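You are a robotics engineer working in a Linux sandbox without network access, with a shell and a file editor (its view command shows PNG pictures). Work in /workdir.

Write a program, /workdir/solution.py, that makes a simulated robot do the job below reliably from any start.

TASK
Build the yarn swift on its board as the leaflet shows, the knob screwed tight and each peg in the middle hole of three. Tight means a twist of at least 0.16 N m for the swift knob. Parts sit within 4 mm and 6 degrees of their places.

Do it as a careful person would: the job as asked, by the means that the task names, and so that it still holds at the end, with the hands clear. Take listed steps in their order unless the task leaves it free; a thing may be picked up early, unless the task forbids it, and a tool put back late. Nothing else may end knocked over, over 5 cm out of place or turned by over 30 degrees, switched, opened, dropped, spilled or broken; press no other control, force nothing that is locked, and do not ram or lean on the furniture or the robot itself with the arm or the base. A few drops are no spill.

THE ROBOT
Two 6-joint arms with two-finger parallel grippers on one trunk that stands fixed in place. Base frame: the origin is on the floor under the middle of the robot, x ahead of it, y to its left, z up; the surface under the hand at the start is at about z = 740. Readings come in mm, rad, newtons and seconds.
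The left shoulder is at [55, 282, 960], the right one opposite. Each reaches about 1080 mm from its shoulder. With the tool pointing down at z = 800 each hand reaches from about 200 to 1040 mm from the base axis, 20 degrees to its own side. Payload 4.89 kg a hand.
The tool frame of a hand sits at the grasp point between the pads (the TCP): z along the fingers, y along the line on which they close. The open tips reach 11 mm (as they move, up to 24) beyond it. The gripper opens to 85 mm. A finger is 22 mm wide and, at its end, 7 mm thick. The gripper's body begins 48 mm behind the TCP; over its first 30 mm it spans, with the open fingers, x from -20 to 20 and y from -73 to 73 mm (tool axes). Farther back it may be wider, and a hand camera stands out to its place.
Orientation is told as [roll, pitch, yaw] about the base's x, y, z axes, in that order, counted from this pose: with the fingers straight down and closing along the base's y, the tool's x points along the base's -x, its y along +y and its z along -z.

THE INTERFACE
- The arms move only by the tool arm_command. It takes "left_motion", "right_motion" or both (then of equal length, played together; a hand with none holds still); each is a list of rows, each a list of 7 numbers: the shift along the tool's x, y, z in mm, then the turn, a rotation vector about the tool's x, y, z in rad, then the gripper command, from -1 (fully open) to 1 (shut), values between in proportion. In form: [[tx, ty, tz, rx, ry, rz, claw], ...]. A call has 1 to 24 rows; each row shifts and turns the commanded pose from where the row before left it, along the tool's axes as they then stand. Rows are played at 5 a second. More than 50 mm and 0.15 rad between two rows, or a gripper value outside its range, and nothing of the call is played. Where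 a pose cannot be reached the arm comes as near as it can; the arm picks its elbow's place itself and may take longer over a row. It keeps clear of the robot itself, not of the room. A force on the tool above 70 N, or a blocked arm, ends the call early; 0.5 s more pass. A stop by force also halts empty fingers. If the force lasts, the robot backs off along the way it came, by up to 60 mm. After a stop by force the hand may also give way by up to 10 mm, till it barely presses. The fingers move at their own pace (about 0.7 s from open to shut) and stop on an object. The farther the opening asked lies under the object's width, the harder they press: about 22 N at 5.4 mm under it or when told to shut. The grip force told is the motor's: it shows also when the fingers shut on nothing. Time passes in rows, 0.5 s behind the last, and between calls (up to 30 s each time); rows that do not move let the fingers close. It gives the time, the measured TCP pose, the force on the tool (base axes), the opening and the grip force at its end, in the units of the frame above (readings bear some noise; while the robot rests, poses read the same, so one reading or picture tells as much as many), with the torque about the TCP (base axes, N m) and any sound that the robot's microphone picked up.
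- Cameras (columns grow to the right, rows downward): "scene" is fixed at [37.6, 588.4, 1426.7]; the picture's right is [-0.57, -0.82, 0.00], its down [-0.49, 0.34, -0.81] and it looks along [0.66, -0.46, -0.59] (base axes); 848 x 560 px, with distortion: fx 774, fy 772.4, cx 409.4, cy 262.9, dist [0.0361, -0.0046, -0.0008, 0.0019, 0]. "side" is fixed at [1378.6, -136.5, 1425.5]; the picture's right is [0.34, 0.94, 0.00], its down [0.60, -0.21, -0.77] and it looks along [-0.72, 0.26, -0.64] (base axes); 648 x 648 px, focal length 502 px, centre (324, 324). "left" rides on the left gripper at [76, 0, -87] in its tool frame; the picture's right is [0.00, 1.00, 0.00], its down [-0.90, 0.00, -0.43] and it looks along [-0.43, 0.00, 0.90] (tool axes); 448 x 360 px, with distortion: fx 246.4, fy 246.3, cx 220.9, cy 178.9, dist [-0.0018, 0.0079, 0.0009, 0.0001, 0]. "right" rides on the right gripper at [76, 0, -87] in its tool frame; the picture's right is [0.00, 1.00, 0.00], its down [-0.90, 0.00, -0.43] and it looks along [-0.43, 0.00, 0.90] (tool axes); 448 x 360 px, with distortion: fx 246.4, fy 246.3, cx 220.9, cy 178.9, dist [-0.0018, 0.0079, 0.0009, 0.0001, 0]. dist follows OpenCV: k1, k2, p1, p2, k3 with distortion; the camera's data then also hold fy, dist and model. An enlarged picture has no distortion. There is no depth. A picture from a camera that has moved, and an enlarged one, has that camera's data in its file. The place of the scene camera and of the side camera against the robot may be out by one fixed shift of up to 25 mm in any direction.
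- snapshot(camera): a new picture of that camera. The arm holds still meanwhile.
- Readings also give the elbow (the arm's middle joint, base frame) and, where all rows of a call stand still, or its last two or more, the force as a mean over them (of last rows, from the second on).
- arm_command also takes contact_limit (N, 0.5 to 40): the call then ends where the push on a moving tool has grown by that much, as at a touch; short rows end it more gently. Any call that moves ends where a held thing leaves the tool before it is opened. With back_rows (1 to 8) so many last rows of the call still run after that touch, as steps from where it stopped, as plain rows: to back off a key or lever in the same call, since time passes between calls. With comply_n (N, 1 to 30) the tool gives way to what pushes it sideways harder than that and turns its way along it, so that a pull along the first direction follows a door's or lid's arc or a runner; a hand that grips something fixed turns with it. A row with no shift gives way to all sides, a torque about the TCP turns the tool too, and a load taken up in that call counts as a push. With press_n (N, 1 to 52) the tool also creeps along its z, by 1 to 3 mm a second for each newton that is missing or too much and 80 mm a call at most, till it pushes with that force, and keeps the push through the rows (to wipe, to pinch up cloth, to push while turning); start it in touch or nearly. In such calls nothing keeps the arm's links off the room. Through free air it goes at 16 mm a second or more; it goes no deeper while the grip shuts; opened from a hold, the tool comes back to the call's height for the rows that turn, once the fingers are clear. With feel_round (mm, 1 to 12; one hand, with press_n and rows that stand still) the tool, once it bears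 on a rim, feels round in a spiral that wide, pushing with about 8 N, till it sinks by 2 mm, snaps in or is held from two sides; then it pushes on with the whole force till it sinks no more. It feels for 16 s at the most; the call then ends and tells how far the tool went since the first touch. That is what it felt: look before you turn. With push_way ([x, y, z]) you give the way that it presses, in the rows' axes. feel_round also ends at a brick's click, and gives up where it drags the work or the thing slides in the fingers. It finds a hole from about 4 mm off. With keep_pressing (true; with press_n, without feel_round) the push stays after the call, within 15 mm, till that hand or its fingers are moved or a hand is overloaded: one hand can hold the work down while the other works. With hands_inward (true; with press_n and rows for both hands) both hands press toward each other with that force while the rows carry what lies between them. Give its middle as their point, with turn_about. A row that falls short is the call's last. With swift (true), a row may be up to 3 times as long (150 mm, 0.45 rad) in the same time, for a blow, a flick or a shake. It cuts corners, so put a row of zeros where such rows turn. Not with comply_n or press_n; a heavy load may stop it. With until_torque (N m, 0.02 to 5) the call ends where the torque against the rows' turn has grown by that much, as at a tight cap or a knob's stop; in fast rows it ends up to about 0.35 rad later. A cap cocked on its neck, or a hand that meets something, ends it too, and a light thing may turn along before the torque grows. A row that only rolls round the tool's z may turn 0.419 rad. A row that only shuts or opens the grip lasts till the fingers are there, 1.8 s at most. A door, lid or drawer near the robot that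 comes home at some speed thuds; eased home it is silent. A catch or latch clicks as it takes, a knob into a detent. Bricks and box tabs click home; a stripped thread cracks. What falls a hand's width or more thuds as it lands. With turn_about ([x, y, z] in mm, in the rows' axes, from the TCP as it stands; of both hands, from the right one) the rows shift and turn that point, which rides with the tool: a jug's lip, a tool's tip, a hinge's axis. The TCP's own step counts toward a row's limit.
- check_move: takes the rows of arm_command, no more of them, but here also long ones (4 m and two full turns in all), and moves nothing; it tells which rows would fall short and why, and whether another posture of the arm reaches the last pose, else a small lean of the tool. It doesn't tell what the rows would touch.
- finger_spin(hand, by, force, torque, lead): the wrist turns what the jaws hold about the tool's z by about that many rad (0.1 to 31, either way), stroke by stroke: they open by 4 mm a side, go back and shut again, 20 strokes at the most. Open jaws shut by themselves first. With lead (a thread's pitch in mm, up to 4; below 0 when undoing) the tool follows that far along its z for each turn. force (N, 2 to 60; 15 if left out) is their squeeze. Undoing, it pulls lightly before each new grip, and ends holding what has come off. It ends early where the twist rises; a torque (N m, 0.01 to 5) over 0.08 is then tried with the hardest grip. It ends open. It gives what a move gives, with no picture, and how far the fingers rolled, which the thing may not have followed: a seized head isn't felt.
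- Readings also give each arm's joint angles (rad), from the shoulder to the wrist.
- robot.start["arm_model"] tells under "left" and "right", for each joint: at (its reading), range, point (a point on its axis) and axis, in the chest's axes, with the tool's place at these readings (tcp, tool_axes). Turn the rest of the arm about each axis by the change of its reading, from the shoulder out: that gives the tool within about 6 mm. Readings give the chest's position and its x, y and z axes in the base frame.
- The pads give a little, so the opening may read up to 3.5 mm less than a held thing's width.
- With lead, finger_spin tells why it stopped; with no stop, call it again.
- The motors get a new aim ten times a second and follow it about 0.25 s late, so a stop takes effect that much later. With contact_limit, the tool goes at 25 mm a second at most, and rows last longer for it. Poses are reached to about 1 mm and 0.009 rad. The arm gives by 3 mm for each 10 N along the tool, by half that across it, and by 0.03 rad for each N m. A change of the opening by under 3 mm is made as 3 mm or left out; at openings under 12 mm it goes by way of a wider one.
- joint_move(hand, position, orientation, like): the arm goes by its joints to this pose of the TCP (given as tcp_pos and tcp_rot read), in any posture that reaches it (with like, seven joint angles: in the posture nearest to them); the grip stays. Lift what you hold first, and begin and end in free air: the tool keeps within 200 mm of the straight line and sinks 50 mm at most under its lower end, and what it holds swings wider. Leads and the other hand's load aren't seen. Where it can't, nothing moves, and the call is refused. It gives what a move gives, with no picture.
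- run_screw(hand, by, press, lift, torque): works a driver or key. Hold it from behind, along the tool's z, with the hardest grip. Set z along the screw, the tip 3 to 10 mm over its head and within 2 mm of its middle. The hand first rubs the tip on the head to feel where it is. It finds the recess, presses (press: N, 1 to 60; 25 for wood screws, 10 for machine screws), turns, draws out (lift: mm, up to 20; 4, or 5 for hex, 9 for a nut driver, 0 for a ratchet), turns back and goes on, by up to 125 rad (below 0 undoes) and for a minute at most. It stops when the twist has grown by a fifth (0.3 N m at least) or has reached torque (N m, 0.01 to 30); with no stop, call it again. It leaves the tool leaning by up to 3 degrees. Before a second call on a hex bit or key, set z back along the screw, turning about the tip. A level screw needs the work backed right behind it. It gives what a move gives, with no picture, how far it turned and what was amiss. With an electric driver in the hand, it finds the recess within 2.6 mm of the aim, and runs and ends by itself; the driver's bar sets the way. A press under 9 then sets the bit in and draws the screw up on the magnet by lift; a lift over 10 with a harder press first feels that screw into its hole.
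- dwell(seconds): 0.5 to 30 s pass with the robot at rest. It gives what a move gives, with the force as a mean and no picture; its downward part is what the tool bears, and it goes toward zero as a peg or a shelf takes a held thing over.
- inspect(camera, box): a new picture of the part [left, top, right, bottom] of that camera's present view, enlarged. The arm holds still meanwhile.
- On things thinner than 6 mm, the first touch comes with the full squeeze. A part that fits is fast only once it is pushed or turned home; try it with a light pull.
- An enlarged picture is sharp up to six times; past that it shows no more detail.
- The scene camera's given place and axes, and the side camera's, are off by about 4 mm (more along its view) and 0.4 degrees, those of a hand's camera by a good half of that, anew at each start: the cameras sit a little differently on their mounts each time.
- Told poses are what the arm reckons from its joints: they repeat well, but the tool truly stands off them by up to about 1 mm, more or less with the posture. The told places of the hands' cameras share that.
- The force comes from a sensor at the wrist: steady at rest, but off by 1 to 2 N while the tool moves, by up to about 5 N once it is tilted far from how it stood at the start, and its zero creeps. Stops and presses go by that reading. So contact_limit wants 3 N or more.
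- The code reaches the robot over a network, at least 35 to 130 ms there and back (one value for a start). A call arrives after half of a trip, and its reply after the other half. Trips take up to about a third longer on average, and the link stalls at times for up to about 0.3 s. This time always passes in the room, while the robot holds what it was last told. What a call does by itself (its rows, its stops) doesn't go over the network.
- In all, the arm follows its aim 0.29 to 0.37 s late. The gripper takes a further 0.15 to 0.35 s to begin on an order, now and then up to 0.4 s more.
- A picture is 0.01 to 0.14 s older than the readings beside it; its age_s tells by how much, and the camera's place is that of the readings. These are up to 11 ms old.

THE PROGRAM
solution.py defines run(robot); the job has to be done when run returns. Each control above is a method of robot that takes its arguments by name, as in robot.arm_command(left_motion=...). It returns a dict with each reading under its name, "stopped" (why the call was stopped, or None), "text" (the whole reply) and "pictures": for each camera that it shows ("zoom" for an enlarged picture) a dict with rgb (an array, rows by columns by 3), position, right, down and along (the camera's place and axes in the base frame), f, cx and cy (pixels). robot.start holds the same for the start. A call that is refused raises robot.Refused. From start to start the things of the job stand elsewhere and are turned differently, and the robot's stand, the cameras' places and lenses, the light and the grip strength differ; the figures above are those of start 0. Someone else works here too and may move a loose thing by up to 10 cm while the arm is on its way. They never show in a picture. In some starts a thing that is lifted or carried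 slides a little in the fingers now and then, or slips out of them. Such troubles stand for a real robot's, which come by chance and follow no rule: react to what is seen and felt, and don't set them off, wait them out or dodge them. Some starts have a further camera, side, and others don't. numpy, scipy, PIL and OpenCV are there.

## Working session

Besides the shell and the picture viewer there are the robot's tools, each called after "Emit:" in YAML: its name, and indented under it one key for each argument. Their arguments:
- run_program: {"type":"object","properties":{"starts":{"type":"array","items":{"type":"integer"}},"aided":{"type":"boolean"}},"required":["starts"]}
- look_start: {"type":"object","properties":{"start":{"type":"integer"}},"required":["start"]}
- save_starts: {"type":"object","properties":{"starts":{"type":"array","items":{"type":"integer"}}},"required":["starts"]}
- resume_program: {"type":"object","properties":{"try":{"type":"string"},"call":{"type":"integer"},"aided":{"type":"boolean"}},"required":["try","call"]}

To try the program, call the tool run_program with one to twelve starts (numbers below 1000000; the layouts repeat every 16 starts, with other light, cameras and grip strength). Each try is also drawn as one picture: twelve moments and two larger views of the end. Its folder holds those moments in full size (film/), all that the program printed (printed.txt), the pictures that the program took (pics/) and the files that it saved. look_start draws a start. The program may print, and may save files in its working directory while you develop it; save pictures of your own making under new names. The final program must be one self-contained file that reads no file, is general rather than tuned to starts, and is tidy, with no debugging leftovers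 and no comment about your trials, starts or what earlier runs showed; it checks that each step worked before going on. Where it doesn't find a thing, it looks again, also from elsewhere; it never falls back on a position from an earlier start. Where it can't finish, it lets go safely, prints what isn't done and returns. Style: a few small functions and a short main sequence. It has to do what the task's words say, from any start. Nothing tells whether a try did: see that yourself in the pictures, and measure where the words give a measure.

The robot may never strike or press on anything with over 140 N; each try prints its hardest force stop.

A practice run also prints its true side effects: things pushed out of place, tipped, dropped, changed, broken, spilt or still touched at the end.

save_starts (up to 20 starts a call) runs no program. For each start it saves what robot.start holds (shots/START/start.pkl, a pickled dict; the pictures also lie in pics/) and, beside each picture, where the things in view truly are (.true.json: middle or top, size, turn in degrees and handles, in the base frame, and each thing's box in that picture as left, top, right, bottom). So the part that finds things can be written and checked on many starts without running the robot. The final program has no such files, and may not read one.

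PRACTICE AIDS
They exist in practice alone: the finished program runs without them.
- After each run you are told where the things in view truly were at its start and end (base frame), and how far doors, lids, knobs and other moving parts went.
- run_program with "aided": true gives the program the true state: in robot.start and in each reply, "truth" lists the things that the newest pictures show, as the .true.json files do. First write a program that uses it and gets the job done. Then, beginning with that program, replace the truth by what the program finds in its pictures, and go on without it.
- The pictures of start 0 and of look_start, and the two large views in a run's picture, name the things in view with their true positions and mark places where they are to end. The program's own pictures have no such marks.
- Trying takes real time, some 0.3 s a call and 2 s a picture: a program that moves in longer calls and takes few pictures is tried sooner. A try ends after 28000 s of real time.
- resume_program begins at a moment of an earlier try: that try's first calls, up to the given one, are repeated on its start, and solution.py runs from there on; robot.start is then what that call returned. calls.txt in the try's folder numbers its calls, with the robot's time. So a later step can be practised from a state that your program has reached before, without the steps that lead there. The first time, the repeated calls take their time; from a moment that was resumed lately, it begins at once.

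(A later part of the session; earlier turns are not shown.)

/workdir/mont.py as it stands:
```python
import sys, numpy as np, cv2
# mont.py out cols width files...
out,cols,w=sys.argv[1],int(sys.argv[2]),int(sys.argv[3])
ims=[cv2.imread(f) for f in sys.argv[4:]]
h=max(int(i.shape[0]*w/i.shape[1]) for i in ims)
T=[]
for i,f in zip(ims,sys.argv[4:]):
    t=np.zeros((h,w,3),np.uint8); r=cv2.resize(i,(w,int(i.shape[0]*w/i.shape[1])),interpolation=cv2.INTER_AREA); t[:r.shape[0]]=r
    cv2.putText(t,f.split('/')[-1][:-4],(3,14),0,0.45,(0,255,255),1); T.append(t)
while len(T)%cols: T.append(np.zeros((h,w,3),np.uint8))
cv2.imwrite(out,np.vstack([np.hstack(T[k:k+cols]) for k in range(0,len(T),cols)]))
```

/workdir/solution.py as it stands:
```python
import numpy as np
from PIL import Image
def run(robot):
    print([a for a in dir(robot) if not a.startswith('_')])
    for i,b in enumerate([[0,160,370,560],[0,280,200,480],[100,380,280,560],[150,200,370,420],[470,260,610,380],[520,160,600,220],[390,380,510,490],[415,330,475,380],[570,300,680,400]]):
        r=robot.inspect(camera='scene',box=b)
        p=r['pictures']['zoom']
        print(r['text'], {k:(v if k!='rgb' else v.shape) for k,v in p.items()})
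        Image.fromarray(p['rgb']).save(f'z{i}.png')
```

```bash
cd /workdir; python3 -c "
import pickle,json,glob
for i in [0,16,32,48,1,17,33,49,2,18,34,50,11,27,43,14,30,46,8,1000,9,1001,10,1002]:
    s=pickle.load(open(f'shots/{i}/start.pkl','rb'))
    th={}
    for f in glob.glob(f'shots/{i}/pics/*.true.json'):
        for t in json.load(open(f))['things']:
            th[t['name']]=t
    print(i,len(s['pictures']),s['left_tcp_pos'],s['pictures']['scene']['position'],s['pictures']['left']['f'],[(k[:9],th[k]['centre'],th[k]['yaw'],th[k]['tilt']) for k in ('swift knob','dark swift arm','bearing washer') if k in th], th.get('leaflet',''))
"
```

```text
0 4 [492.0, 268.3, 1090.0] [  37.6  588.4 1426.7] 246.4 [('swift kno', [944.0, -202.0, 755.0], 121.0, 66), ('dark swif', [549.0, 54.0, 761.0], -94.0, 0), ('bearing w', [720.0, 219.0, 757.0], -146.0, 0)] 
16 4 [516.1, 220.1, 1088.1] [1064.1  657.8 1518.9] 246.4 [('swift kno', [944.0, -202.0, 755.0], 121.0, 66), ('dark swif', [549.0, 54.0, 761.0], -94.0, 0), ('bearing w', [720.0, 219.0, 757.0], -146.0, 0)] 
32 4 [648.9, 407.4, 1088.2] [ 216.9  754.7 1415.5] 246.4 [('swift kno', [944.0, -202.0, 755.0], 121.0, 66), ('dark swif', [549.0, 54.0, 761.0], -94.0, 0), ('bearing w', [720.0, 219.0, 757.0], -146.0, 0)] 
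48 4 [569.4, 362.0, 1083.8] [  15.9  592.5 1394.8] 246.4 [('swift kno', [944.0, -202.0, 755.0], 121.0, 66), ('dark swif', [549.0, 54.0, 761.0], -94.0, 0), ('bearing w', [720.0, 219.0, 757.0], -146.0, 0)] 
1 4 [504.2, 244.6, 1086.3] [ 442.9  737.5 1624.1] 246.4 [('swift kno', [894.0, -345.0, 768.0], -118.0, 0), ('dark swif', [585.0, -60.0, 760.0], 95.0, 20), ('bearing w', [856.0, 93.0, 757.0], -56.0, 0)] 
17 4 [586.9, 301.3, 1041.2] [1220.   577.8 1571.2] 246.4 [('swift kno', [894.0, -345.0, 768.0], -118.0, 0), ('dark swif', [585.0, -60.0, 760.0], 95.0, 20), ('bearing w', [856.0, 93.0, 757.0], -56.0, 0)] 
33 4 [532.6, 175.9, 1074.4] [ 655.4  916.9 1435. ] 246.4 [('swift kno', [894.0, -345.0, 768.0], -118.0, 0), ('dark swif', [585.0, -60.0, 760.0], 95.0, 20), ('bearing w', [856.0, 93.0, 757.0], -56.0, 0)] 
49 4 [639.2, 269.2, 1089.7] [ 139.1 -581.5 1734.8] 246.4 [('swift kno', [894.0, -345.0, 768.0], -118.0, 0), ('dark swif', [585.0, -60.0, 760.0], 95.0, 20), ('bearing w', [856.0, 93.0, 757.0], -56.0, 0)] 
2 4 [628.9, 282.7, 1039.8] [ 382.6 -812.4 1677.3] 246.4 [('swift kno', [1086.0, -133.0, 756.0], 102.0, 180), ('dark swif', [725.0, 60.0, 761.0], -90.0, 0), ('bearing w', [921.0, 215.0, 757.0], 41.0, 0)] 
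18 4 [587.5, 319.2, 1008.1] [ 468.1  842.3 1404.6] 246.4 [('swift kno', [1086.0, -133.0, 756.0], 102.0, 180), ('dark swif', [725.0, 60.0, 761.0], -90.0, 0), ('bearing w', [921.0, 215.0, 757.0], 41.0, 0)] 
34 4 [532.1, 327.8, 1093.0] [ 489.3  821.4 1448. ] 246.4 [('swift kno', [1086.0, -133.0, 756.0], 102.0, 180), ('dark swif', [725.0, 60.0, 761.0], -90.0, 0), ('bearing w', [921.0, 215.0, 757.0], 41.0, 0)] 
50 4 [533.6, 353.7, 1057.6] [ 555.8  829.5 1473.5] 246.4 [('swift kno', [1086.0, -133.0, 756.0], 102.0, 180), ('dark swif', [725.0, 60.0, 761.0], -90.0, 0), ('bearing w', [921.0, 215.0, 757.0], 41.0, 0)] 
11 4 [637.8, 413.6, 1011.7] [ 116.2  751.5 1374. ] 246.4 [('swift kno', [960.0, -25.0, 756.0], -159.0, 180), ('dark swif', [575.0, 110.0, 761.0], -90.0, 0), ('bearing w', [703.0, 240.0, 757.0], 111.0, 0)] {'name': 'leaflet', 'centre': [1034.0, 398.0, 873.0], 'size': [420.0, 193.0, 265.0], 'yaw': -86.0, 'tilt': 0, 'foot_top_z': [740.0, 1005.0], 'box': [96, 270, 343, 361]}
27 4 [601.6, 469.4, 1055.2] [ 905.   684.6 1634.8] 246.4 [('swift kno', [960.0, -25.0, 756.0], -159.0, 180), ('dark swif', [575.0, 110.0, 761.0], -90.0, 0), ('bearing w', [703.0, 240.0, 757.0], 111.0, 0)] 
43 4 [639.3, 428.7, 1016.4] [1371.4  134.2 1473.1] 246.4 [('swift kno', [960.0, -25.0, 756.0], -159.0, 180), ('dark swif', [575.0, 110.0, 761.0], -90.0, 0), ('bearing w', [703.0, 240.0, 757.0], 111.0, 0)] {'name': 'leaflet', 'centre': [1034.0, 398.0, 873.0], 'size': [420.0, 193.0, 265.0], 'yaw': -86.0, 'tilt': 0, 'foot_top_z': [740.0, 1005.0], 'box': [92, 266, 331, 361]}
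14 4 [537.0, 162.0, 1060.3] [ 467.   595.4 1634.5] 246.4 [('swift kno', [970.0, -177.0, 754.0], 63.0, 67), ('dark swif', [625.0, -40.0, 761.0], -90.0, 0), ('bearing w', [798.0, 109.0, 757.0], -46.0, 0)] 
30 4 [537.0, 161.6, 1031.8] [ 409.9  793.1 1390.7] 246.4 [('swift kno', [970.0, -177.0, 754.0], 63.0, 67), ('dark swif', [625.0, -40.0, 761.0], -90.0, 0), ('bearing w', [798.0, 109.0, 757.0], -46.0, 0)] 
46 4 [611.2, 227.6, 1025.7] [1199.1  573.9 1478.3] 246.4 [('swift kno', [970.0, -177.0, 754.0], 63.0, 67), ('dark swif', [625.0, -40.0, 761.0], -90.0, 0), ('bearing w', [798.0, 109.0, 757.0], -46.0, 0)] 
8 4 [675.0, 429.1, 1063.7] [ 348.3  982.9 1392.4] 246.4 [('swift kno', [995.0, -65.0, 756.0], 117.0, 0), ('dark swif', [675.0, 110.0, 761.0], -90.0, 0), ('bearing w', [797.0, 279.0, 757.0], -121.0, 0)] 
1000 4 [575.9, 387.6, 1004.7] [ 678.  1062.6 1422.1] 246.4 [('swift kno', [995.0, -65.0, 756.0], 117.0, 0), ('dark swif', [675.0, 110.0, 761.0], -90.0, 0), ('bearing w', [797.0, 279.0, 757.0], -121.0, 0)] 
9 4 [596.8, 348.3, 1084.8] [ 202.3  831.8 1431.1] 246.4 [('swift kno', [890.0, -74.0, 768.0], 61.0, 0), ('dark swif', [625.0, 110.0, 761.0], -90.0, 0), ('bearing w', [757.0, 262.0, 757.0], 140.0, 0)] 
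1001 4 [657.3, 363.8, 1067.8] [ 692.3  986.5 1466.3] 246.4 [('swift kno', [890.0, -74.0, 768.0], 61.0, 0), ('dark swif', [625.0, 110.0, 761.0], -90.0, 0), ('bearing w', [757.0, 262.0, 757.0], 140.0, 0)] 
10 4 [535.7, 165.2, 1001.3] [ 510.3  752.6 1520.8] 246.4 [('swift kno', [873.0, -311.0, 768.0], -168.0, 0), ('dark swif', [625.0, -90.0, 761.0], -90.0, 0), ('bearing w', [761.0, 53.0, 757.0], 121.0, 0)] 
1002 4 [529.2, 184.9, 1048.8] [ 472.7  678.8 1591.2] 246.4 [('swift kno', [873.0, -311.0, 768.0], -167.0, 0), ('dark swif', [625.0, -90.0, 761.0], -90.0, 0), ('bearing w', [761.0, 53.0, 757.0], 121.0, 0)] 
```

```bash
cd /workdir; mkdir -p dev; cat > dev/base.py <<'EOF'
import numpy as np, cv2, pickle, time
from scipy.spatial.transform import Rotation as Rot
np.set_printoptions(precision=2, suppress=True, linewidth=160)
DOWN = np.diag([-1.0, 1.0, -1.0])
def rot(axis, a): 
    axis=np.asarray(axis,float); return Rot.from_rotvec(axis/np.linalg.norm(axis)*a).as_matrix()
def down(yaw=0, pitch=0): return rot([0,0,1],np.radians(yaw))@rot([0,1,0],np.radians(-pitch))@DOWN
class Hand:
    def __init__(s, robot, name):
        s.robot, s.name, s.claw = robot, name, -1.0
        s.take(robot.start)
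        if s.r[name+'_grip_force']>5: s.claw=1.0
        else: s.claw=float(np.clip(1-2*s.w/85,-1,1))
    def take(s, r):
        s.r=r; n=s.name
        s.p=np.array(r[n+'_tcp_pos']); s.R=Rot.from_euler('xyz',r[n+'_tcp_rot']).as_matrix()@DOWN
        s.w=r[n+'_gripper_width']; s.f=np.array(r[n+'_wrist_force']); s.m=np.array(r[n+'_moment']); s.q=np.array(r[n+'_joint angles'])
        return r
    def say(s,tag=''):
        r=s.r;n=s.name
        print(tag,n,'t',r['clock'],'p',s.p,'rot',r[n+'_tcp_rot'],'w',s.w,'g',r[n+'_grip_force'],'f',s.f,'m',r[n+'_moment'],'stop',r['stopped'], [l for l in r['text'].split('\n') if not l.startswith(('left_','right_','clock','chest'))])
    def rows(s, rows, **kw):
        for k in range(0,len(rows),24):
            r=s.take(s.robot.arm_command(**{s.name+'_motion':[[float(x) for x in a] for a in rows[k:k+24]]},**kw))
            if r['stopped']: break
        return r
    def go(s, p, R=None, step=40, turn=0.14, **kw):
        p=np.array(p,float); R=s.R if R is None else R
        rv=Rot.from_matrix(s.R.T@R).as_rotvec(); d=p-s.p
        n=int(max(1,np.ceil(np.linalg.norm(d)/step),np.ceil(np.linalg.norm(rv)/turn)))
        rows=[]
        for k in range(n):
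            Rk=s.R@Rot.from_rotvec(rv*k/n).as_matrix()
            rows.append([*(Rk.T@d/n),*(rv/n),s.claw])
        return s.rows(rows,**kw)
    def grip(s, w):
        s.claw=float(np.clip(1-2*w/85,-1,1)); return s.rows([[0]*6+[s.claw]])
def project(c, P):
    d=np.asarray(P,float)-c['position']; z=d@c['along']
    return np.stack([c['cx']+c['f']*(d@c['right'])/z, c['cy']+c.get('fy',c['f'])*(d@c['down'])/z],-1)
def truth(r,name): return [t for t in r['truth'] if t['name']==name] if isinstance(r['truth'],list) else [t for t in r['truth']['things'] if t['name']==name]
EOF
cat > dev/e1.py <<'EOF'
def run(robot):
    print(type(robot.start['truth']), str(robot.start['truth'])[:1500])
    L,Rr=Hand(robot,'left'),Hand(robot,'right')
    t=time.time()
    def look(h,P,half,tag):
        c=h.robot.snapshot(camera=h.name)['pictures'][h.name]
        u=project(c,P)
        r=h.robot.inspect(camera=h.name,box=[int(u[0]-half),int(u[1]-half*.8),int(u[0]+half),int(u[1]+half*.8)])
        print(tag,r['text'],r['pictures']['zoom']['rgb'].shape,list(r))
    L.go([650,94,900],down()); L.say(); print(L.r['text'], list(L.r), list(L.r['pictures']),time.time()-t)
    L.go([650,94,900],down()); L.say(); print(time.time()-t)
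    L.go([650,94,900],down()); L.say()
    L.rows([[0]*6+[-1]]); L.say()
    L.rows([[0]*6+[-1]]); L.say()
    L.go([724,94,830],down()); L.say(); print(time.time()-t)
    look(L,[724,94,762],45,'washer'); print(time.time()-t)
    L.go([705,-40,860],down()); L.say()
    look(L,[705,-40,795],55,'spindle')
    L.go([650,-40,830],down()); L.say()
    look(L,[585,-40,765],55,'notch')
    L.go([650,120,830],down()); L.say()
    look(L,[585,120,770],85,'holes')
    L.go([650,120,900],down()); L.say()
    L.go([705,230,880],down()); L.say()
    look(L,[705,230,810],90,'peg')
    L.grip(30); L.say()
    L.grip(0); L.say()
    print(time.time()-t)
EOF
cat dev/base.py dev/e1.py > solution.py
```

```text
(no output)
```

Emit:
run_program:
  starts: [13]
  aided: true

```text
start 13: the program ran to its end; ended at 18 s after 23 calls; force stops 0; side effects: none; picture: runs/004_start13/film.png
truly, at the start (base frame, mm): bearing washer middle [724.0, 94.0, 757.0], turned -38.0 degrees; pale swift arm middle [585.0, -40.0, 761.0], turned -90.0 degrees; dark swift arm middle [525.0, -40.0, 761.0], turned -90.0 degrees; swift peg middle [635.0, 230.0, 797.0], turned -90.0 degrees; swift peg middle [705.0, 230.0, 797.0], turned -90.0 degrees; swift peg middle [635.0, -310.0, 797.0], turned -90.0 degrees; swift peg middle [705.0, -310.0, 797.0], turned -90.0 degrees; swift knob middle [807.0, -180.0, 768.0], turned -34.0 degrees; swift board middle [655.0, -40.0, 755.0], turned -90.0 degrees; swift base middle [705.0, -40.0, 783.0], turned -90.0 degrees; orange t-shirt middle [631.0, 578.0, 772.0], its own corners (two of the hem, then the upper outer ends) [[636.0, 499.0, 741.0], [627.0, 571.0, 741.0], [729.0, 627.0, 741.0], [554.0, 523.0, 741.0]], the middle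 of its top edge [653.0, 662.0, 745.0], 20% lying open; leaflet middle [1029.0, 217.0, 873.0], turned -103.0 degrees
truly, at the end (base frame, mm): bearing washer middle [724.0, 94.0, 757.0], turned -38.0 degrees; pale swift arm middle [585.0, -40.0, 761.0], turned -90.0 degrees; dark swift arm middle [525.0, -40.0, 761.0], turned -90.0 degrees; swift peg middle [635.0, 230.0, 797.0], turned -90.0 degrees; swift peg middle [705.0, 230.0, 797.0], turned -90.0 degrees; swift peg middle [635.0, -310.0, 797.0], turned -90.0 degrees; swift peg middle [705.0, -310.0, 797.0], turned -90.0 degrees; swift knob middle [807.0, -180.0, 768.0], turned -34.0 degrees; swift base middle [705.0, -40.0, 783.0], turned -90.0 degrees; swift board middle [655.0, -40.0, 755.0], turned -90.0 degrees; leaflet middle [1029.0, 217.0, 873.0], turned -103.0 degrees; orange t-shirt middle [631.0, 578.0, 772.0], its own corners (two of the hem, then the upper outer ends) [[636.0, 499.0, 741.0], [627.0, 571.0, 741.0], [729.0, 627.0, 741.0], [554.0, 523.0, 741.0]], the middle of its top edge [653.0, 662.0, 745.0], 20% lying open
002] w 85.3 g 0.0 f [0.2 0.5 0.2] m [-0.07, 0.03, 0.01] stop None ["left joints allow a turn about the tool's z of: [3.316, -2.618]"]
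 left t 7.0 p [724.4  94.2 829.8] rot [-0.002, 0.0, 0.007] w 85.3 g 0.1 f [-0.5  0.2  0.4] m [-0.04, -0.06, 0.0] stop None ["left joints allow a turn about the tool's z of: [3.316, -2.793]"]
5.241252183914185
washer 4.98 times; it has an f, cx and cy of its own (358, 448, 3) ['stopped', 'text', '4.98 times; it has an f, cx and cy of its own', 'truth', 'pictures']
6.164197206497192
 left t 8.8 p [704.3 -40.1 860.5] rot [0.0, 0.0, -0.002] w 85.3 g 0.0 f [ 0.4  0.3 -0.1] m [-0.04, 0.06, 0.02] stop None ["left joints allow a turn about the tool's z of: [3.491, -2.618]"]
spindle 4.07 times; it has an f, cx and cy of its own (358, 448, 3) ['stopped', 'text', '4.07 times; it has an f, cx and cy of its own', 'truth', 'pictures']
 left t 10.0 p [650.3 -39.2 830.3] rot [-0.002, -0.002, -0.002] w 85.3 g 0.1 f [0.2 0.6 0.5] m [-0.08, 0.04, -0.01] stop None ["left joints allow a turn about the tool's z of: [3.491, -2.443]"]
notch 4.06 times; it has an f, cx and cy of its own (358, 448, 3) ['stopped', 'text', '4.06 times; it has an f, cx and cy of its own', 'truth', 'pictures']
 left t 11.7 p [649.6 119.9 830.2] rot [-0.005, 0.0, -0.002] w 85.3 g 0.0 f [0.  0.3 0.3] m [-0.03, 0.0, 0.0] stop None ["left joints allow a turn about the tool's z of: [3.316, -2.793]"]
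holes 2.63 times; it has an f, cx and cy of its own (358, 448, 3) ['stopped', 'text', '2.63 times; it has an f, cx and cy of its own', 'truth', 'pictures']
 left t 12.9 p [649.6 119.4 900. ] rot [0.005, 0.003, 0.007] w 85.3 g 0.1 f [ 0.2  0.4 -0.1] m [-0.07, 0.02, -0.01] stop None ["left joints allow a turn about the tool's z of: [3.316, -2.793]"]
 left t 14.4 p [705.8 230.4 879.8] rot [0.003, 0.0, -0.002] w 85.3 g 0.0 f [0.1 0.7 0.3] m [-0.09, 0.0, 0.02] stop None ["left joints allow a turn about the tool's z of: [3.142, -2.967]"]
peg 2.49 times; it has an f, cx and cy of its own (358, 448, 3) ['stopped', 'text', '2.49 times; it has an f, cx and cy of its own', 'truth', 'pictures']
 left t 16.3 p [706.  229.9 880. ] rot [0.001, 0.0, -0.002] w 30.0 g 0.0 f [-0.4  0.4  0.2] m [-0.06, -0.04, 0.01] stop None ["left joints allow a turn about the tool's z of: [3.142, -2.967]"]
 left t 17.8 p [706.1 229.9 880. ] rot [0.001, 0.0, -0.002] w 0.0 g 33.9 f [-0.3  0.4  0.2] m [-0.06, -0.04, 0.01] stop None ["left joints allow a turn about the tool's z of: [3.142, -2.967]"]
16.141510725021362
```

```bash
cd /workdir; R=runs/004_start13; cut -c1-260 $R/printed.txt | head -32; ls $R/pics | tr '\n' ' '; cat $R/calls.txt | tr '\n' ';'; python3 mont.py /tmp/a.png 4 448 $(ls $R/pics/*.png | grep -v 000_ | grep -E 'left|zoom' | tail -12)
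```

```text
<class 'list'> [{'name': 'bearing washer', 'centre': [724.0, 94.0, 757.0], 'size': [40.0, 40.0, 10.0], 'yaw': -38.0, 'tilt': 0, 'foot_top_z': [752.0, 762.0]}, {'name': 'pale swift arm', 'centre': [585.0, -40.0, 761.0], 'size': [420.0, 28.0, 18.0], 'yaw': -90.0
 left t 2.1 p [649.8  93.8 899.6] rot [0.002, 0.0, -0.002] w 85.3 g 0.1 f [-0.2  0.5  0.2] m [-0.08, -0.01, 0.01] stop None ["left joints allow a turn about the tool's z of: [3.316, -2.618]"]
clock: 2.1
left_tcp_pos: [649.8, 93.8, 899.6]
left_tcp_rot: [0.002, 0.0, -0.002]
left_wrist_force: [-0.2, 0.5, 0.2]
left_moment: [-0.08, -0.01, 0.01]
left_gripper_width: 85.3
left_grip_force: 0.1
left_joint angles: [0.305, 0.531, 0.0, 1.531, 2.061, 1.573, 0.304]
left_elbow: [263.0, 349.2, 1326.0]
right_tcp_pos: [568.1, -280.9, 1019.2]
right_tcp_rot: [0.0, 0.0, -0.001]
right_wrist_force: [-0.1, -0.3, 0.3]
right_moment: [0.03, -0.01, -0.01]
right_gripper_width: 85.3
right_grip_force: 0.1
right_joint angles: [0.01, 0.087, 0.0, 1.801, 1.888, 1.571, 0.01]
right_elbow: [97.0, -413.0, 1382.9]
left joints allow a turn about the tool's z of: [3.316, -2.618]
chest position: [0.1, 0.0, 960.0]
chest axes: [[1.0, -0.0001, 0.0], [0.0001, 1.0, 0.0], [0.0, 0.0, 1.0]] ['stopped', 'text', 'clock', 'left_tcp_pos', 'left_tcp_rot', 'left_wrist_force', 'left_moment', 'left_gripper_width', 'left_grip_force', 'left_joint angles', 'left_elbow', 'right_tcp_pos', 
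 left t 3.0 p [649.8  94.2 899.9] rot [0.0, 0.0, -0.002] w 85.3 g 0.1 f [-0.1  0.5  0.3] m [-0.06, -0.01, 0.0] stop None ["left joints allow a turn about the tool's z of: [3.316, -2.618]"]
2.1512207984924316
 left t 3.9 p [649.8  94.2 899.9] rot [0.0, 0.0, -0.002] w 85.3 g 0.1 f [0.2 0.5 0.3] m [-0.08, 0.03, 0.01] stop None ["left joints allow a turn about the tool's z of: [3.316, -2.618]"]
 left t 4.8 p [649.8  94.2 899.9] rot [0.0, 0.0, -0.002] w 85.3 g 0.1 f [-0.1  0.4  0.1] m [-0.07, -0.02, 0.0] stop None ["left joints allow a turn about the tool's z of: [3.316, -2.618]"]
 left t 5.7 p [649.8  94.2 899.9] rot [0.0, 0.0, -0.002] w 85.3 g 0.0 f [0.2 0.5 0.2] m [-0.07, 0.03, 0.01] stop None ["left joints allow a turn about the tool's z of: [3.316, -2.618]"]
 left t 7.0 p [724.4  94.2 829.8] rot [-0.002, 0.0, 0.007] w 85.3 g 0.1 f [-0.5  0.2  0.4] m [-0.04, -0.06, 0.0] stop None ["left joints allow a turn about the tool's z of: [3.316, -2.793]"]
5.241252183914185
washer 4.98 times; it has an f, cx and cy of its own (358, 448, 3) ['stopped', 'text', '4.98 times; it has an f, cx and cy of its own', 'truth', 'pictures']
6.164197206497192
 left t 8.8 p [704.3 -40.1 860.5] rot [0.0, 0.0, -0.002] w 85.3 g 0.0 f [ 0.4  0.3 -0.1] m [-0.04, 0.06, 0.02] stop None ["left joints allow a turn about the tool's z of: [3.491, -2.618]"]
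000_left.json 000_left.png 000_right.json 000_right.png 000_scene.json 000_scene.png 000_side.json 000_side.png 008_left.json 008_left.png 009_zoom.json 009_zoom.png 011_left.json 011_left.png 012_zoom.json 012_zoom.png 014_left.json 014_left.png 015_zoom.json 015_zoom.png 018_left.json 018_left.png 019_zoom.json 019_zoom.png 022_left.json 022_left.png 023_zoom.json 023_zoom.png 1 2.1 s arm_command;2 3.0 s arm_command;3 3.9 s arm_command;4 4.8 s arm_command;5 5.7 s arm_command;6 7.0 s arm_command;7 7.2 s snapshot;8 7.3 s inspect;9 8.8 s arm_command;10 8.8 s snapshot;11 8.9 s inspect;12 10.0 s arm_command;13 10.1 s snapshot;14 10.2 s inspect;15 11.7 s arm_command;16 11.8 s snapshot;17 11.8 s inspect;18 12.9 s arm_command;19 14.4 s arm_command;20 14.5 s snapshot;21 14.6 s inspect;22 16.3 s arm_command;23 17.8 s arm_command;
```

View /tmp/a.png

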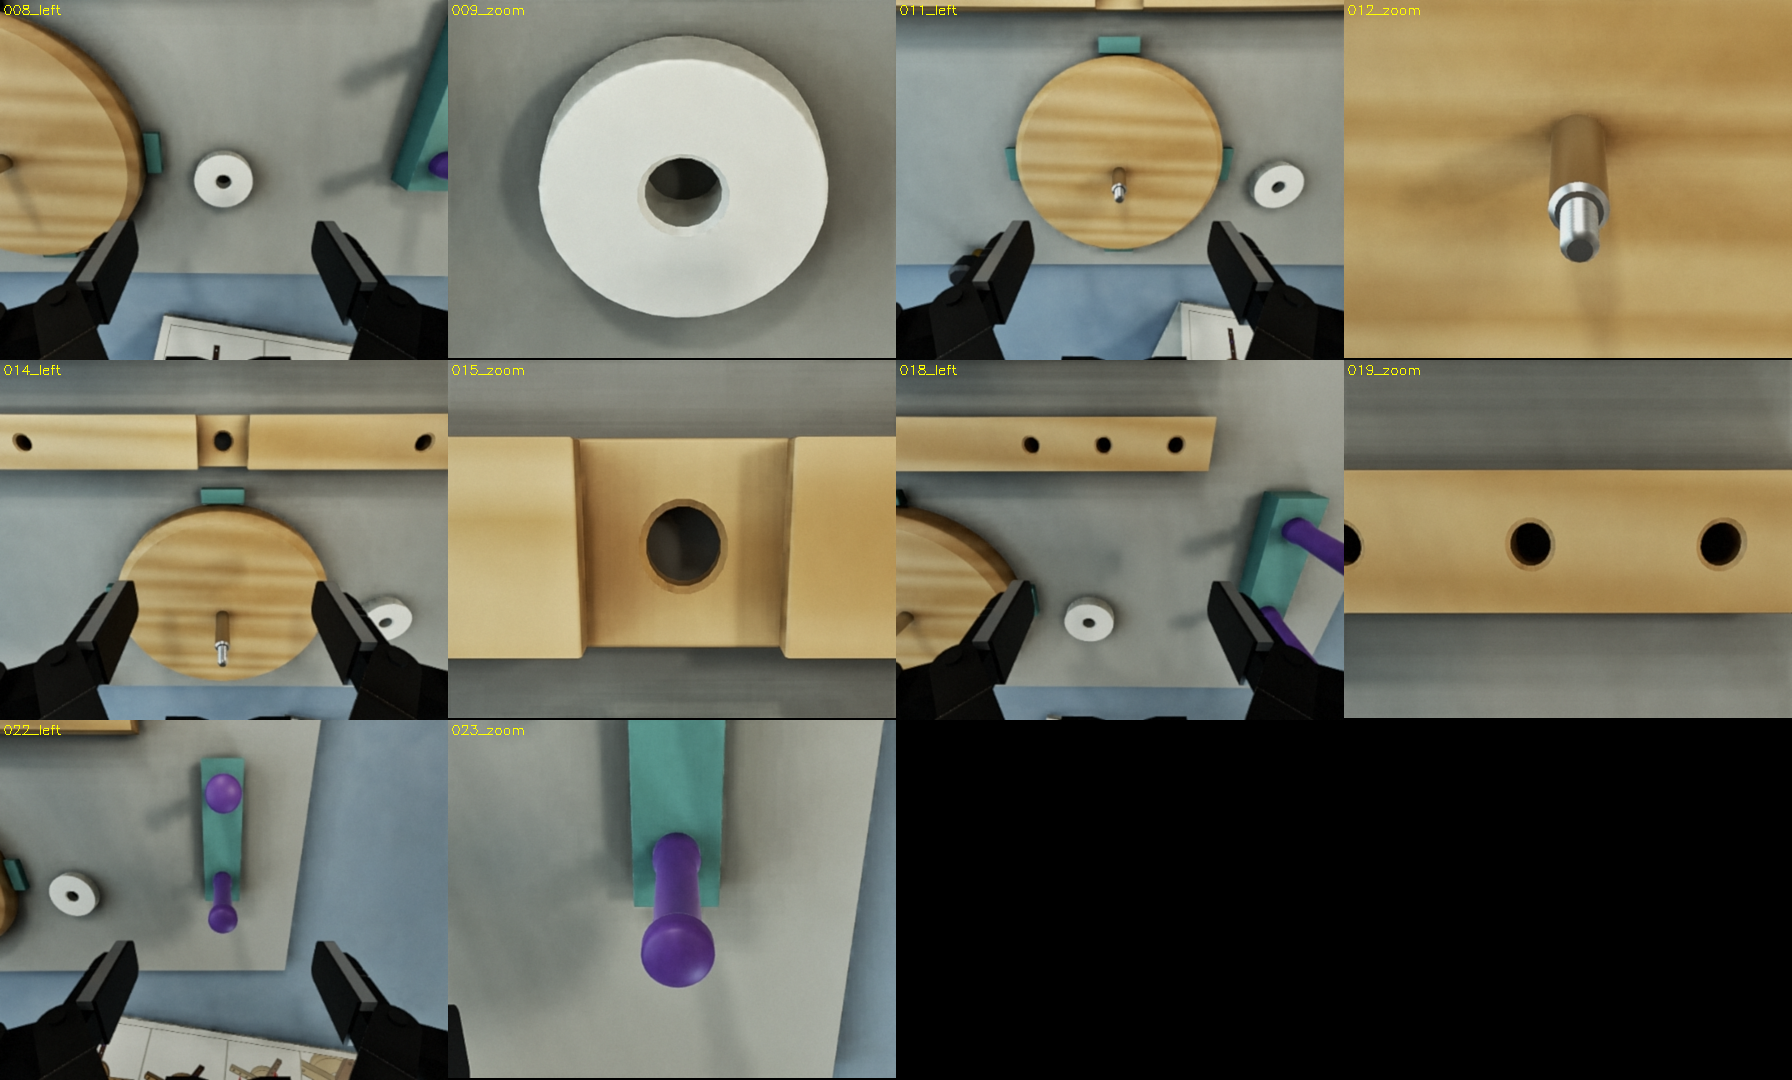

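```bash
cd /workdir; R=runs/004_start13; grep 'chest axes' $R/printed.txt | cut -c200-; cat $R/pics/009_zoom.json; echo; cat $R/pics/008_left.json; echo
cat > dev/meas.py <<'EOF'
import json,numpy as np,cv2
np.set_printoptions(precision=2, suppress=True, linewidth=160)
def load(f):
    c=json.load(open(f+'.json')); c={k:(np.array(v) if isinstance(v,list) else v) for k,v in c.items()}
    c['rgb']=cv2.imread(f+'.png')[:,:,::-1].copy(); return c
def onz(c,u,v,z):
    d=c['along']+(u-c['cx'])/c['f']*c['right']+(v-c['cy'])/c.get('fy',c['f'])*c['down']
    return c['position']+d*(z-c['position'][2])/d[2]
EOF
python3 -c "
import sys; sys.path.insert(0,'dev')
from meas import *
R='$R/pics/'
c=load(R+'009_zoom')
print('washer',[onz(c,u-448,v,762) for u,v in [(539,190),(828,190),(638,194),(729,194),(645,194),(722,194),(683,59),(683,317)]])
c=load(R+'015_zoom')
print('notch',[onz(c,u-448,v-360,z) for u,v,z in [(573,550,770),(581,550,768),(787,550,768),(794,550,770),(500,436,770),(500,658,770),(639,547,761),(727,547,761),(646,547,760),(721,547,760),(683,439,761),(683,647,761)]])
c=load(R+'019_zoom')
print('holes',[onz(c,u-1344,v-360,770) for u,v in [(1505,544),(1510,544),(1551,544),(1556,544),(1722,543)]])
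c=load(R+'018_left')
print('holes',[onz(c,u-896,v-360,770) for u,v in [(1031,444),(1103,444),(1176,444),(1213,444)]])
c=load(R+'012_zoom')
print('spindle',[onz(c,u-1344,v,z) for u,v,z in [(1548,207,800),(1609,207,800),(1560,235,812),(1600,235,812),(1580,250,815),(1579,141,772)]])
c=load(R+'023_zoom')
print('peg',[onz(c,u-448,v-720,z) for u,v,z in [(641,952,833),(715,952,833),(655,890,795),(699,890,795),(653,855,772),(701,855,772)]])
"
python3 -c "
import pickle,numpy as np
np.set_printoptions(precision=2, suppress=True, linewidth=160)
from scipy.spatial.transform import Rotation as Rot
for i in (0,1,5):
  s=pickle.load(open(f'shots/{i}/start.pkl','rb'))
  for h in ('left','right'):
    m=s['arm_model'][h]
    P=np.array(m['point']);A=np.array(m['axis']);q=-np.array(m['at'])
    R=np.eye(3);t=np.zeros(3);o=[]
    for j in range(7):
        o.append((R@P[j]+t,R@A[j]))
        Rj=Rot.from_rotvec(A[j]*q[j]).as_matrix()
        t=R@(P[j]-Rj@P[j])+t;R=R@Rj
    print(h,[(a.round(1).tolist(),b.round(2).tolist()) for a,b in o],R@m['tcp']+t,(R@np.array(m['tool_axes']).T).round(2).tolist())
"
```

```text
_force', 'left_joint angles', 'left_elbow', 'right_tcp_pos', 'right_tcp_rot', 'right_wrist_force', 'right_moment', 'right_gripper_width', 'right_grip_force', 'right_joint angles', 'right_elbow', "left joints allow a turn about the tool's z of", 'chest position', 'chest axes', 'truth', 'pictures'] [] 1.5332822799682617
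{"position": [649.4, 93.7, 917.7], "right": [-0.007, 1.0, -0.0021], "down": [0.9029, 0.0072, 0.4299], "along": [0.4299, 0.0011, -0.9029], "f": 1226.3, "cx": 223.5, "cy": 178.7, "age_s": 0.134}
{"position": [649.3, 93.7, 917.5], "right": [-0.0078, 1.0, -0.0024], "down": [0.9025, 0.0081, 0.4307], "along": [0.4307, 0.0012, -0.9025], "f": 246.4, "cx": 220.9, "cy": 178.9, "fy": 246.3, "dist": [-0.0018, 0.0079, 0.0009, 0.0001, 0], "model": "radial", "age_s": 0.12}
washer [array([725.45,  75.18, 762.  ]), array([725.12, 116.  , 762.  ]), array([725.97,  89.17, 762.  ]), array([725.87, 102.04, 762.  ]), array([725.96,  90.16, 762.  ]), array([725.87, 101.05, 762.  ]), array([705.71,  95.31, 762.  ]), array([746.28,  95.76, 762.  ])]
notch [array([585.39, -53.71, 770.  ]), array([585.53, -52.78, 768.  ]), array([585.59, -23.93, 768.  ]), array([585.45, -23.17, 770.  ]), array([571.3 , -62.71, 770.  ]), array([599.93, -64.93, 770.  ]), array([585.63, -44.9 , 761.  ]), array([585.66, -32.02, 761.  ]), array([585.7, -43.9, 760. ]), array([585.73, -32.86, 760.  ]), array([571.51, -38.47, 761.  ]), array([599.87, -38.44, 761.  ])]
holes [array([585.71, 105.82, 770.  ]), array([585.71, 106.89, 770.  ]), array([585.72, 115.64, 770.  ]), array([585.72, 116.71, 770.  ]), array([585.57, 152.12, 770.  ])]
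holes [array([585.22,  71.16, 770.  ]), array([585.28, 111.6 , 770.  ]), array([585.34, 152.52, 770.  ]), array([585.37, 173.23, 770.  ])]
spindle [array([707.69, -43.56, 800.  ]), array([707.72, -33.36, 800.  ]), array([706.28, -41.46, 812.  ]), array([706.29, -35.23, 812.  ]), array([707.23, -38.37, 815.  ]), array([708.15, -38.09, 772.  ])]
peg [array([708.88, 221.4 , 833.  ]), array([708.93, 240.16, 833.  ]), array([708.81, 223.96, 795.  ]), array([708.85, 237.58, 795.  ]), array([706.09, 222.73, 772.  ]), array([706.13, 239.12, 772.  ])]
left [([60.0, 420.0, 0.0], [0.0, 0.0, -1.0]), ([60.0, 282.0, 0.0], [0.0, 1.0, 0.0]), ([60.0, 282.0, 0.0], [0.0, 0.0, 0.0]), ([60.0, 413.0, 425.0], [0.0, 1.0, 0.0]), ([60.1, 413.0, 817.0], [-0.0, -1.0, -0.0]), ([60.1, 286.0, 817.0], [1.0, -0.0, 0.0]), ([160.2, 186.1, 817.0], [0.0, 1.0, 0.0])] [160.11  44.02 817.  ] [[-1.0, -0.0, -0.0], [0.0, 0.0, -1.0], [0.0, -1.0, -0.0]]
right [([60.0, -420.0, 0.0], [0.0, 0.0, 1.0]), ([60.0, -282.0, 0.0], [0.0, 1.0, 0.0]), ([60.0, -282.0, 0.0], [0.0, 0.0, 0.0]), ([60.0, -413.0, 425.0], [0.0, 1.0, 0.0]), ([60.0, -413.0, 817.0], [-0.0, -1.0, -0.0]), ([59.9, -285.9, 817.0], [-1.0, 0.0, 0.0]), ([159.9, -185.9, 817.0], [0.0, 1.0, 0.0])] [159.99 -43.82 816.91] [[-1.0, 0.0, 0.0], [0.0, -0.0, 1.0], [0.0, 1.0, 0.0]]
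left [([60.0, 420.0, 0.0], [0.0, 0.0, -1.0]), ([60.0, 282.0, 0.0], [-0.0, 1.0, 0.0]), ([60.0, 282.0, 0.0], [0.0, 0.0, 0.0]), ([60.1, 413.0, 425.0], [-0.0, 1.0, -0.0]), ([60.1, 413.0, 817.0], [0.0, -1.0, -0.0]), ([60.1, 286.0, 817.0], [1.0, 0.0, 0.0]), ([160.1, 186.0, 817.1], [-0.0, 1.0, -0.0])] [160.08  43.91 817.03] [[-1.0, -0.0, 0.0], [-0.0, -0.0, -1.0], [0.0, -1.0, 0.0]]
right [([60.0, -420.0, 0.0], [0.0, 0.0, 1.0]), ([60.0, -282.0, 0.0], [-0.0, 1.0, 0.0]), ([60.0, -282.0, -0.0], [0.0, 0.0, 0.0]), ([60.0, -413.0, 425.0], [-0.0, 1.0, 0.0]), ([60.0, -413.0, 817.0], [0.0, -1.0, 0.0]), ([59.9, -286.0, 817.0], [-1.0, -0.0, 0.0]), ([159.9, -186.0, 817.1], [-0.0, 1.0, -0.0])] [159.96 -43.96 817.05] [[-1.0, 0.0, -0.0], [-0.0, 0.0, 1.0], [0.0, 1.0, -0.0]]
left [([60.0, 420.0, 0.0], [0.0, 0.0, -1.0]), ([60.0, 282.0, 0.0], [0.0, 1.0, 0.0]), ([60.0, 282.0, 0.0], [0.0, 0.0, 0.0]), ([60.0, 413.0, 425.0], [0.0, 1.0, -0.0]), ([60.0, 413.0, 817.0], [-0.0, -1.0, 0.0]), ([60.1, 286.0, 817.0], [1.0, -0.0, -0.0]), ([160.1, 186.0, 817.0], [0.0, 1.0, -0.0])] [160.08  43.92 816.96] [[-1.0, -0.0, -0.0], [0.0, -0.0, -1.0], [0.0, -1.0, 0.0]]
right [([60.0, -420.0, 0.0], [0.0, 0.0, 1.0]), ([60.0, -282.0, 0.0], [-0.0, 1.0, 0.0]), ([60.0, -282.0, 0.0], [0.0, 0.0, 0.0]), ([60.0, -413.0, 425.0], [-0.0, 1.0, -0.0]), ([60.0, -413.0, 817.0], [0.0, -1.0, -0.0]), ([59.9, -286.0, 817.0], [-1.0, -0.0, -0.0]), ([159.9, -186.0, 817.0], [-0.0, 1.0, -0.0])] [159.97 -43.98 816.96] [[-1.0, -0.0, -0.0], [-0.0, 0.0, 1.0], [-0.0, 1.0, -0.0]]
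```

```bash
cd /workdir; cat >> dev/base.py <<'EOF'
def look(h,P,half=50):
    r=h.r
    c=dict(position=h.p+h.R@[76,0,-87],right=h.R@[0,1,0],down=h.R@[-.902,0,-.431],along=h.R@[-.431,0,.902],f=246.4,cx=221,cy=179)
    u=project(c,P)
    u=np.clip(u,[half,half*.8],[448-half,360-half*.8])
    return h.robot.inspect(camera=h.name,box=[int(u[0]-half),int(u[1]-half*.8),int(u[0]+half),int(u[1]+half*.8)])
def tr(h,*names):
    r=h.robot.snapshot(camera='scene')
    for t in r['truth']:
        if any(n in t['name'] for n in names): print('   T',{k:v for k,v in t.items() if k not in('size','box')})
EOF
cat > dev/e2.py <<'EOF'
def run(robot):
    L,Rr=Hand(robot,'left'),Hand(robot,'right')
    S=np.array([705,-40,0.])
    def up(z): return np.array([0,0,z])
    def lower(h,p,R,tag,lim=8):
        h.go(p,R,step=2,contact_limit=lim); h.say(tag)
    Rr.go([500,-350,1050],down())
    # washer
    L.grip(60); L.go([724,94,850],down()); L.go([724,94,776],down()); L.go([724,94,776],down()); L.grip(0); L.say('washer')
    L.go([724,94,850]); L.go(S+up(850),down()); L.go(S+up(845),down()); L.say('hover'); look(L,S+up(820),70)
    lower(L,S+up(794),down(),'washer down'); look(L,S+up(785),70)
    L.grip(60); L.go(S+up(870)); tr(L,'washer','base')
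    # pale
    R=down(-90)
    L.go([585,-10,870],R); L.grip(48); L.go([585,-10,778],R); L.go([585,-10,778],R); L.grip(0); L.say('pale')
    L.go([585,-10,855],R); L.say('lifted'); L.go(S+[0,30,855],R); L.go(S+[0,30,848],R); L.say('hover'); robot.snapshot(camera='left'); tr(L,'pale')
    lower(L,S+[0,30,806],R,'pale down'); look(L,S+up(795),70)
    L.grip(48); L.go(S+[0,30,880]); tr(L,'pale','washer','base')
    # dark
    L.go([525,-10,880],R); L.go([525,-10,778],R); L.go([525,-10,778],R); L.grip(0); L.say('dark')
    L.go([525,-10,870],R); R=down(); L.go([525,-40,880],R); L.go(S+[-30,0,855],R); L.go(S+[-30,0,848],R); L.say('hover'); robot.snapshot(camera='left'); tr(L,'dark')
    lower(L,S+[-30,0,806],R,'dark down'); look(L,S+up(800),70)
    L.grip(48); L.go(S+[-30,0,900]); tr(L,'dark','pale','washer','base')
    L.go([550,300,1000],down())
    # knob
    K=np.array([807,-180,0.])
    Rr.go(K+up(900),down()); Rr.grip(55); Rr.go(K+up(830),down()); look(Rr,K+up(770),45); Rr.go(K+up(784),down()); Rr.go(K+up(784),down()); Rr.grip(0); Rr.say('knob')
    Rr.go(K+up(865)); Rr.go(S+up(865),down()); Rr.go(S+up(853),down()); Rr.say('hover'); look(Rr,S+up(830),70)
    lower(Rr,S+up(835),down(),'knob down',5); look(Rr,S+up(825),70); tr(Rr,'knob')
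    for k in range(6):
        Rr.take(robot.finger_spin(hand='right',by=20,lead=1.0,torque=0.25)); Rr.say('spin'); tr(Rr,'knob','base','arm'); look(Rr,S+up(815),70)
        if Rr.r['stopped'] or 'twist' in Rr.r['text']: break
EOF
cat dev/base.py dev/e2.py > solution.py
```

```text
(no output)
```

Emit:
run_program:
  starts: [13]
  aided: true

```text
start 13: the program ran to its end; ended at 286 s after 69 calls; force stops 0; side effects: none; picture: runs/005_start13/film.png
truly, at the start (base frame, mm): bearing washer middle [724.0, 94.0, 757.0], turned -38.0 degrees; pale swift arm middle [585.0, -40.0, 761.0], turned -90.0 degrees; dark swift arm middle [525.0, -40.0, 761.0], turned -90.0 degrees; swift peg middle [635.0, 230.0, 797.0], turned -90.0 degrees; swift peg middle [705.0, 230.0, 797.0], turned -90.0 degrees; swift peg middle [635.0, -310.0, 797.0], turned -90.0 degrees; swift peg middle [705.0, -310.0, 797.0], turned -90.0 degrees; swift knob middle [807.0, -180.0, 768.0], turned -34.0 degrees; swift board middle [655.0, -40.0, 755.0], turned -90.0 degrees; swift base middle [705.0, -40.0, 783.0], turned -90.0 degrees; orange t-shirt middle [631.0, 578.0, 772.0], its own corners (two of the hem, then the upper outer ends) [[636.0, 499.0, 741.0], [627.0, 571.0, 741.0], [729.0, 627.0, 741.0], [554.0, 523.0, 741.0]], the middle of its top edge [653.0, 662.0, 745.0], 20% lying open; leaflet middle [1029.0, 217.0, 873.0], turned -103.0 degrees
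truly, at the end (base frame, mm): bearing washer middle [704.0, -39.0, 779.0], turned 61.0 degrees; pale swift arm middle [704.0, -39.0, 793.0], turned 13.0 degrees; dark swift arm middle [704.0, -39.0, 793.0], turned 103.0 degrees; swift peg middle [635.0, 230.0, 797.0], turned -90.0 degrees; swift peg middle [705.0, 230.0, 797.0], turned -90.0 degrees; swift peg middle [635.0, -310.0, 797.0], turned -90.0 degrees; swift peg middle [705.0, -310.0, 797.0], turned -90.0 degrees; swift knob middle [703.0, -39.0, 819.0], turned -70.0 degrees; swift base middle [703.0, -39.0, 783.0], turned 4.0 degrees; swift board middle [655.0, -40.0, 755.0], turned -90.0 degrees; orange t-shirt middle [631.0, 578.0, 772.0], its own corners (two of the hem, then the upper outer ends) [[636.0, 499.0, 741.0], [627.0, 571.0, 741.0], [729.0, 627.0, 741.0], [554.0, 523.0, 741.0]], the middle of its top edge [653.0, 662.0, 745.0], 20% lying open; leaflet middle [1029.0, 217.0, 873.0], turned -103.0 degrees
the tool changed by as much as was asked; the commanded pose now lies on the row's line, as far along as the tool got ["right joints allow a turn about the tool's z of: [2.618, -3.316]", "stopped in row 8 (right hand): the force on the tool changed by as much as was asked; the commanded pose now lies on the row's line, as far along as the tool got"]
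   T {'name': 'swift knob', 'centre': [705.0, -39.0, 827.0], 'yaw': -34.0, 'tilt': 0, 'foot_top_z': [811.0, 843.0]}
spin right t 145.3 p [705. -40. 840.] rot [0.0, -0.002, -2.269] w 45.6 g 0.0 f [-0.3  0.2  0.2] m [-0.03, -0.04, 0.0] stop None ['fingers rolled: 17.977', 'strokes: 7']
   T {'name': 'pale swift arm', 'centre': [705.0, -39.0, 793.0], 'yaw': -90.0, 'tilt': 0, 'foot_top_z': [784.0, 802.0]}
   T {'name': 'dark swift arm', 'centre': [705.0, -40.0, 793.0], 'yaw': 0.0, 'tilt': 0, 'foot_top_z': [784.0, 802.0]}
   T {'name': 'swift knob', 'centre': [705.0, -40.0, 823.0], 'yaw': 16.0, 'tilt': 0, 'foot_top_z': [807.0, 839.0]}
   T {'name': 'swift base', 'centre': [705.0, -40.0, 783.0], 'yaw': -90.0, 'tilt': 0, 'foot_top_z': [752.0, 815.0]}
spin right t 211.7 p [705.1 -39.4 838.4] rot [0.004, 0.0, -2.269] w 45.6 g 0.1 f [ 0.  -0.7  0.2] m [0.09, 0.02, 0.0] stop None ['fingers rolled: 15.708', 'strokes: 6']
   T {'name': 'pale swift arm', 'centre': [705.0, -39.0, 793.0], 'yaw': -91.0, 'tilt': 0, 'foot_top_z': [784.0, 802.0]}
   T {'name': 'dark swift arm', 'centre': [705.0, -39.0, 793.0], 'yaw': -1.0, 'tilt': 0, 'foot_top_z': [784.0, 802.0]}
   T {'name': 'swift knob', 'centre': [705.0, -39.0, 820.0], 'yaw': -164.0, 'tilt': 0, 'foot_top_z': [804.0, 836.0]}
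   T {'name': 'swift base', 'centre': [705.0, -39.0, 783.0], 'yaw': -91.0, 'tilt': 0, 'foot_top_z': [752.0, 815.0]}
spin right t 286.0 p [703.7 -39.6 837.6] rot [-0.008, -0.004, 0.609] w 46.0 g 0.0 f [-0.9  0.   0. ] m [0.0, -0.12, -0.01] stop the twist at the wrist rose to the torque asked for ['fingers rolled: 9.634', 'strokes: 8', 'stopped: the twist at the wrist rose to the torque asked for']
   T {'name': 'pale swift arm', 'centre': [704.0, -39.0, 793.0], 'yaw': 13.0, 'tilt': 0, 'foot_top_z': [784.0, 802.0]}
   T {'name': 'dark swift arm', 'centre': [704.0, -39.0, 793.0], 'yaw': 103.0, 'tilt': 0, 'foot_top_z': [784.0, 802.0]}
   T {'name': 'swift knob', 'centre': [703.0, -39.0, 819.0], 'yaw': -70.0, 'tilt': 0, 'foot_top_z': [803.0, 835.0]}
   T {'name': 'swift base', 'centre': [703.0, -39.0, 783.0], 'yaw': 4.0, 'tilt': 0, 'foot_top_z': [752.0, 815.0]}
```

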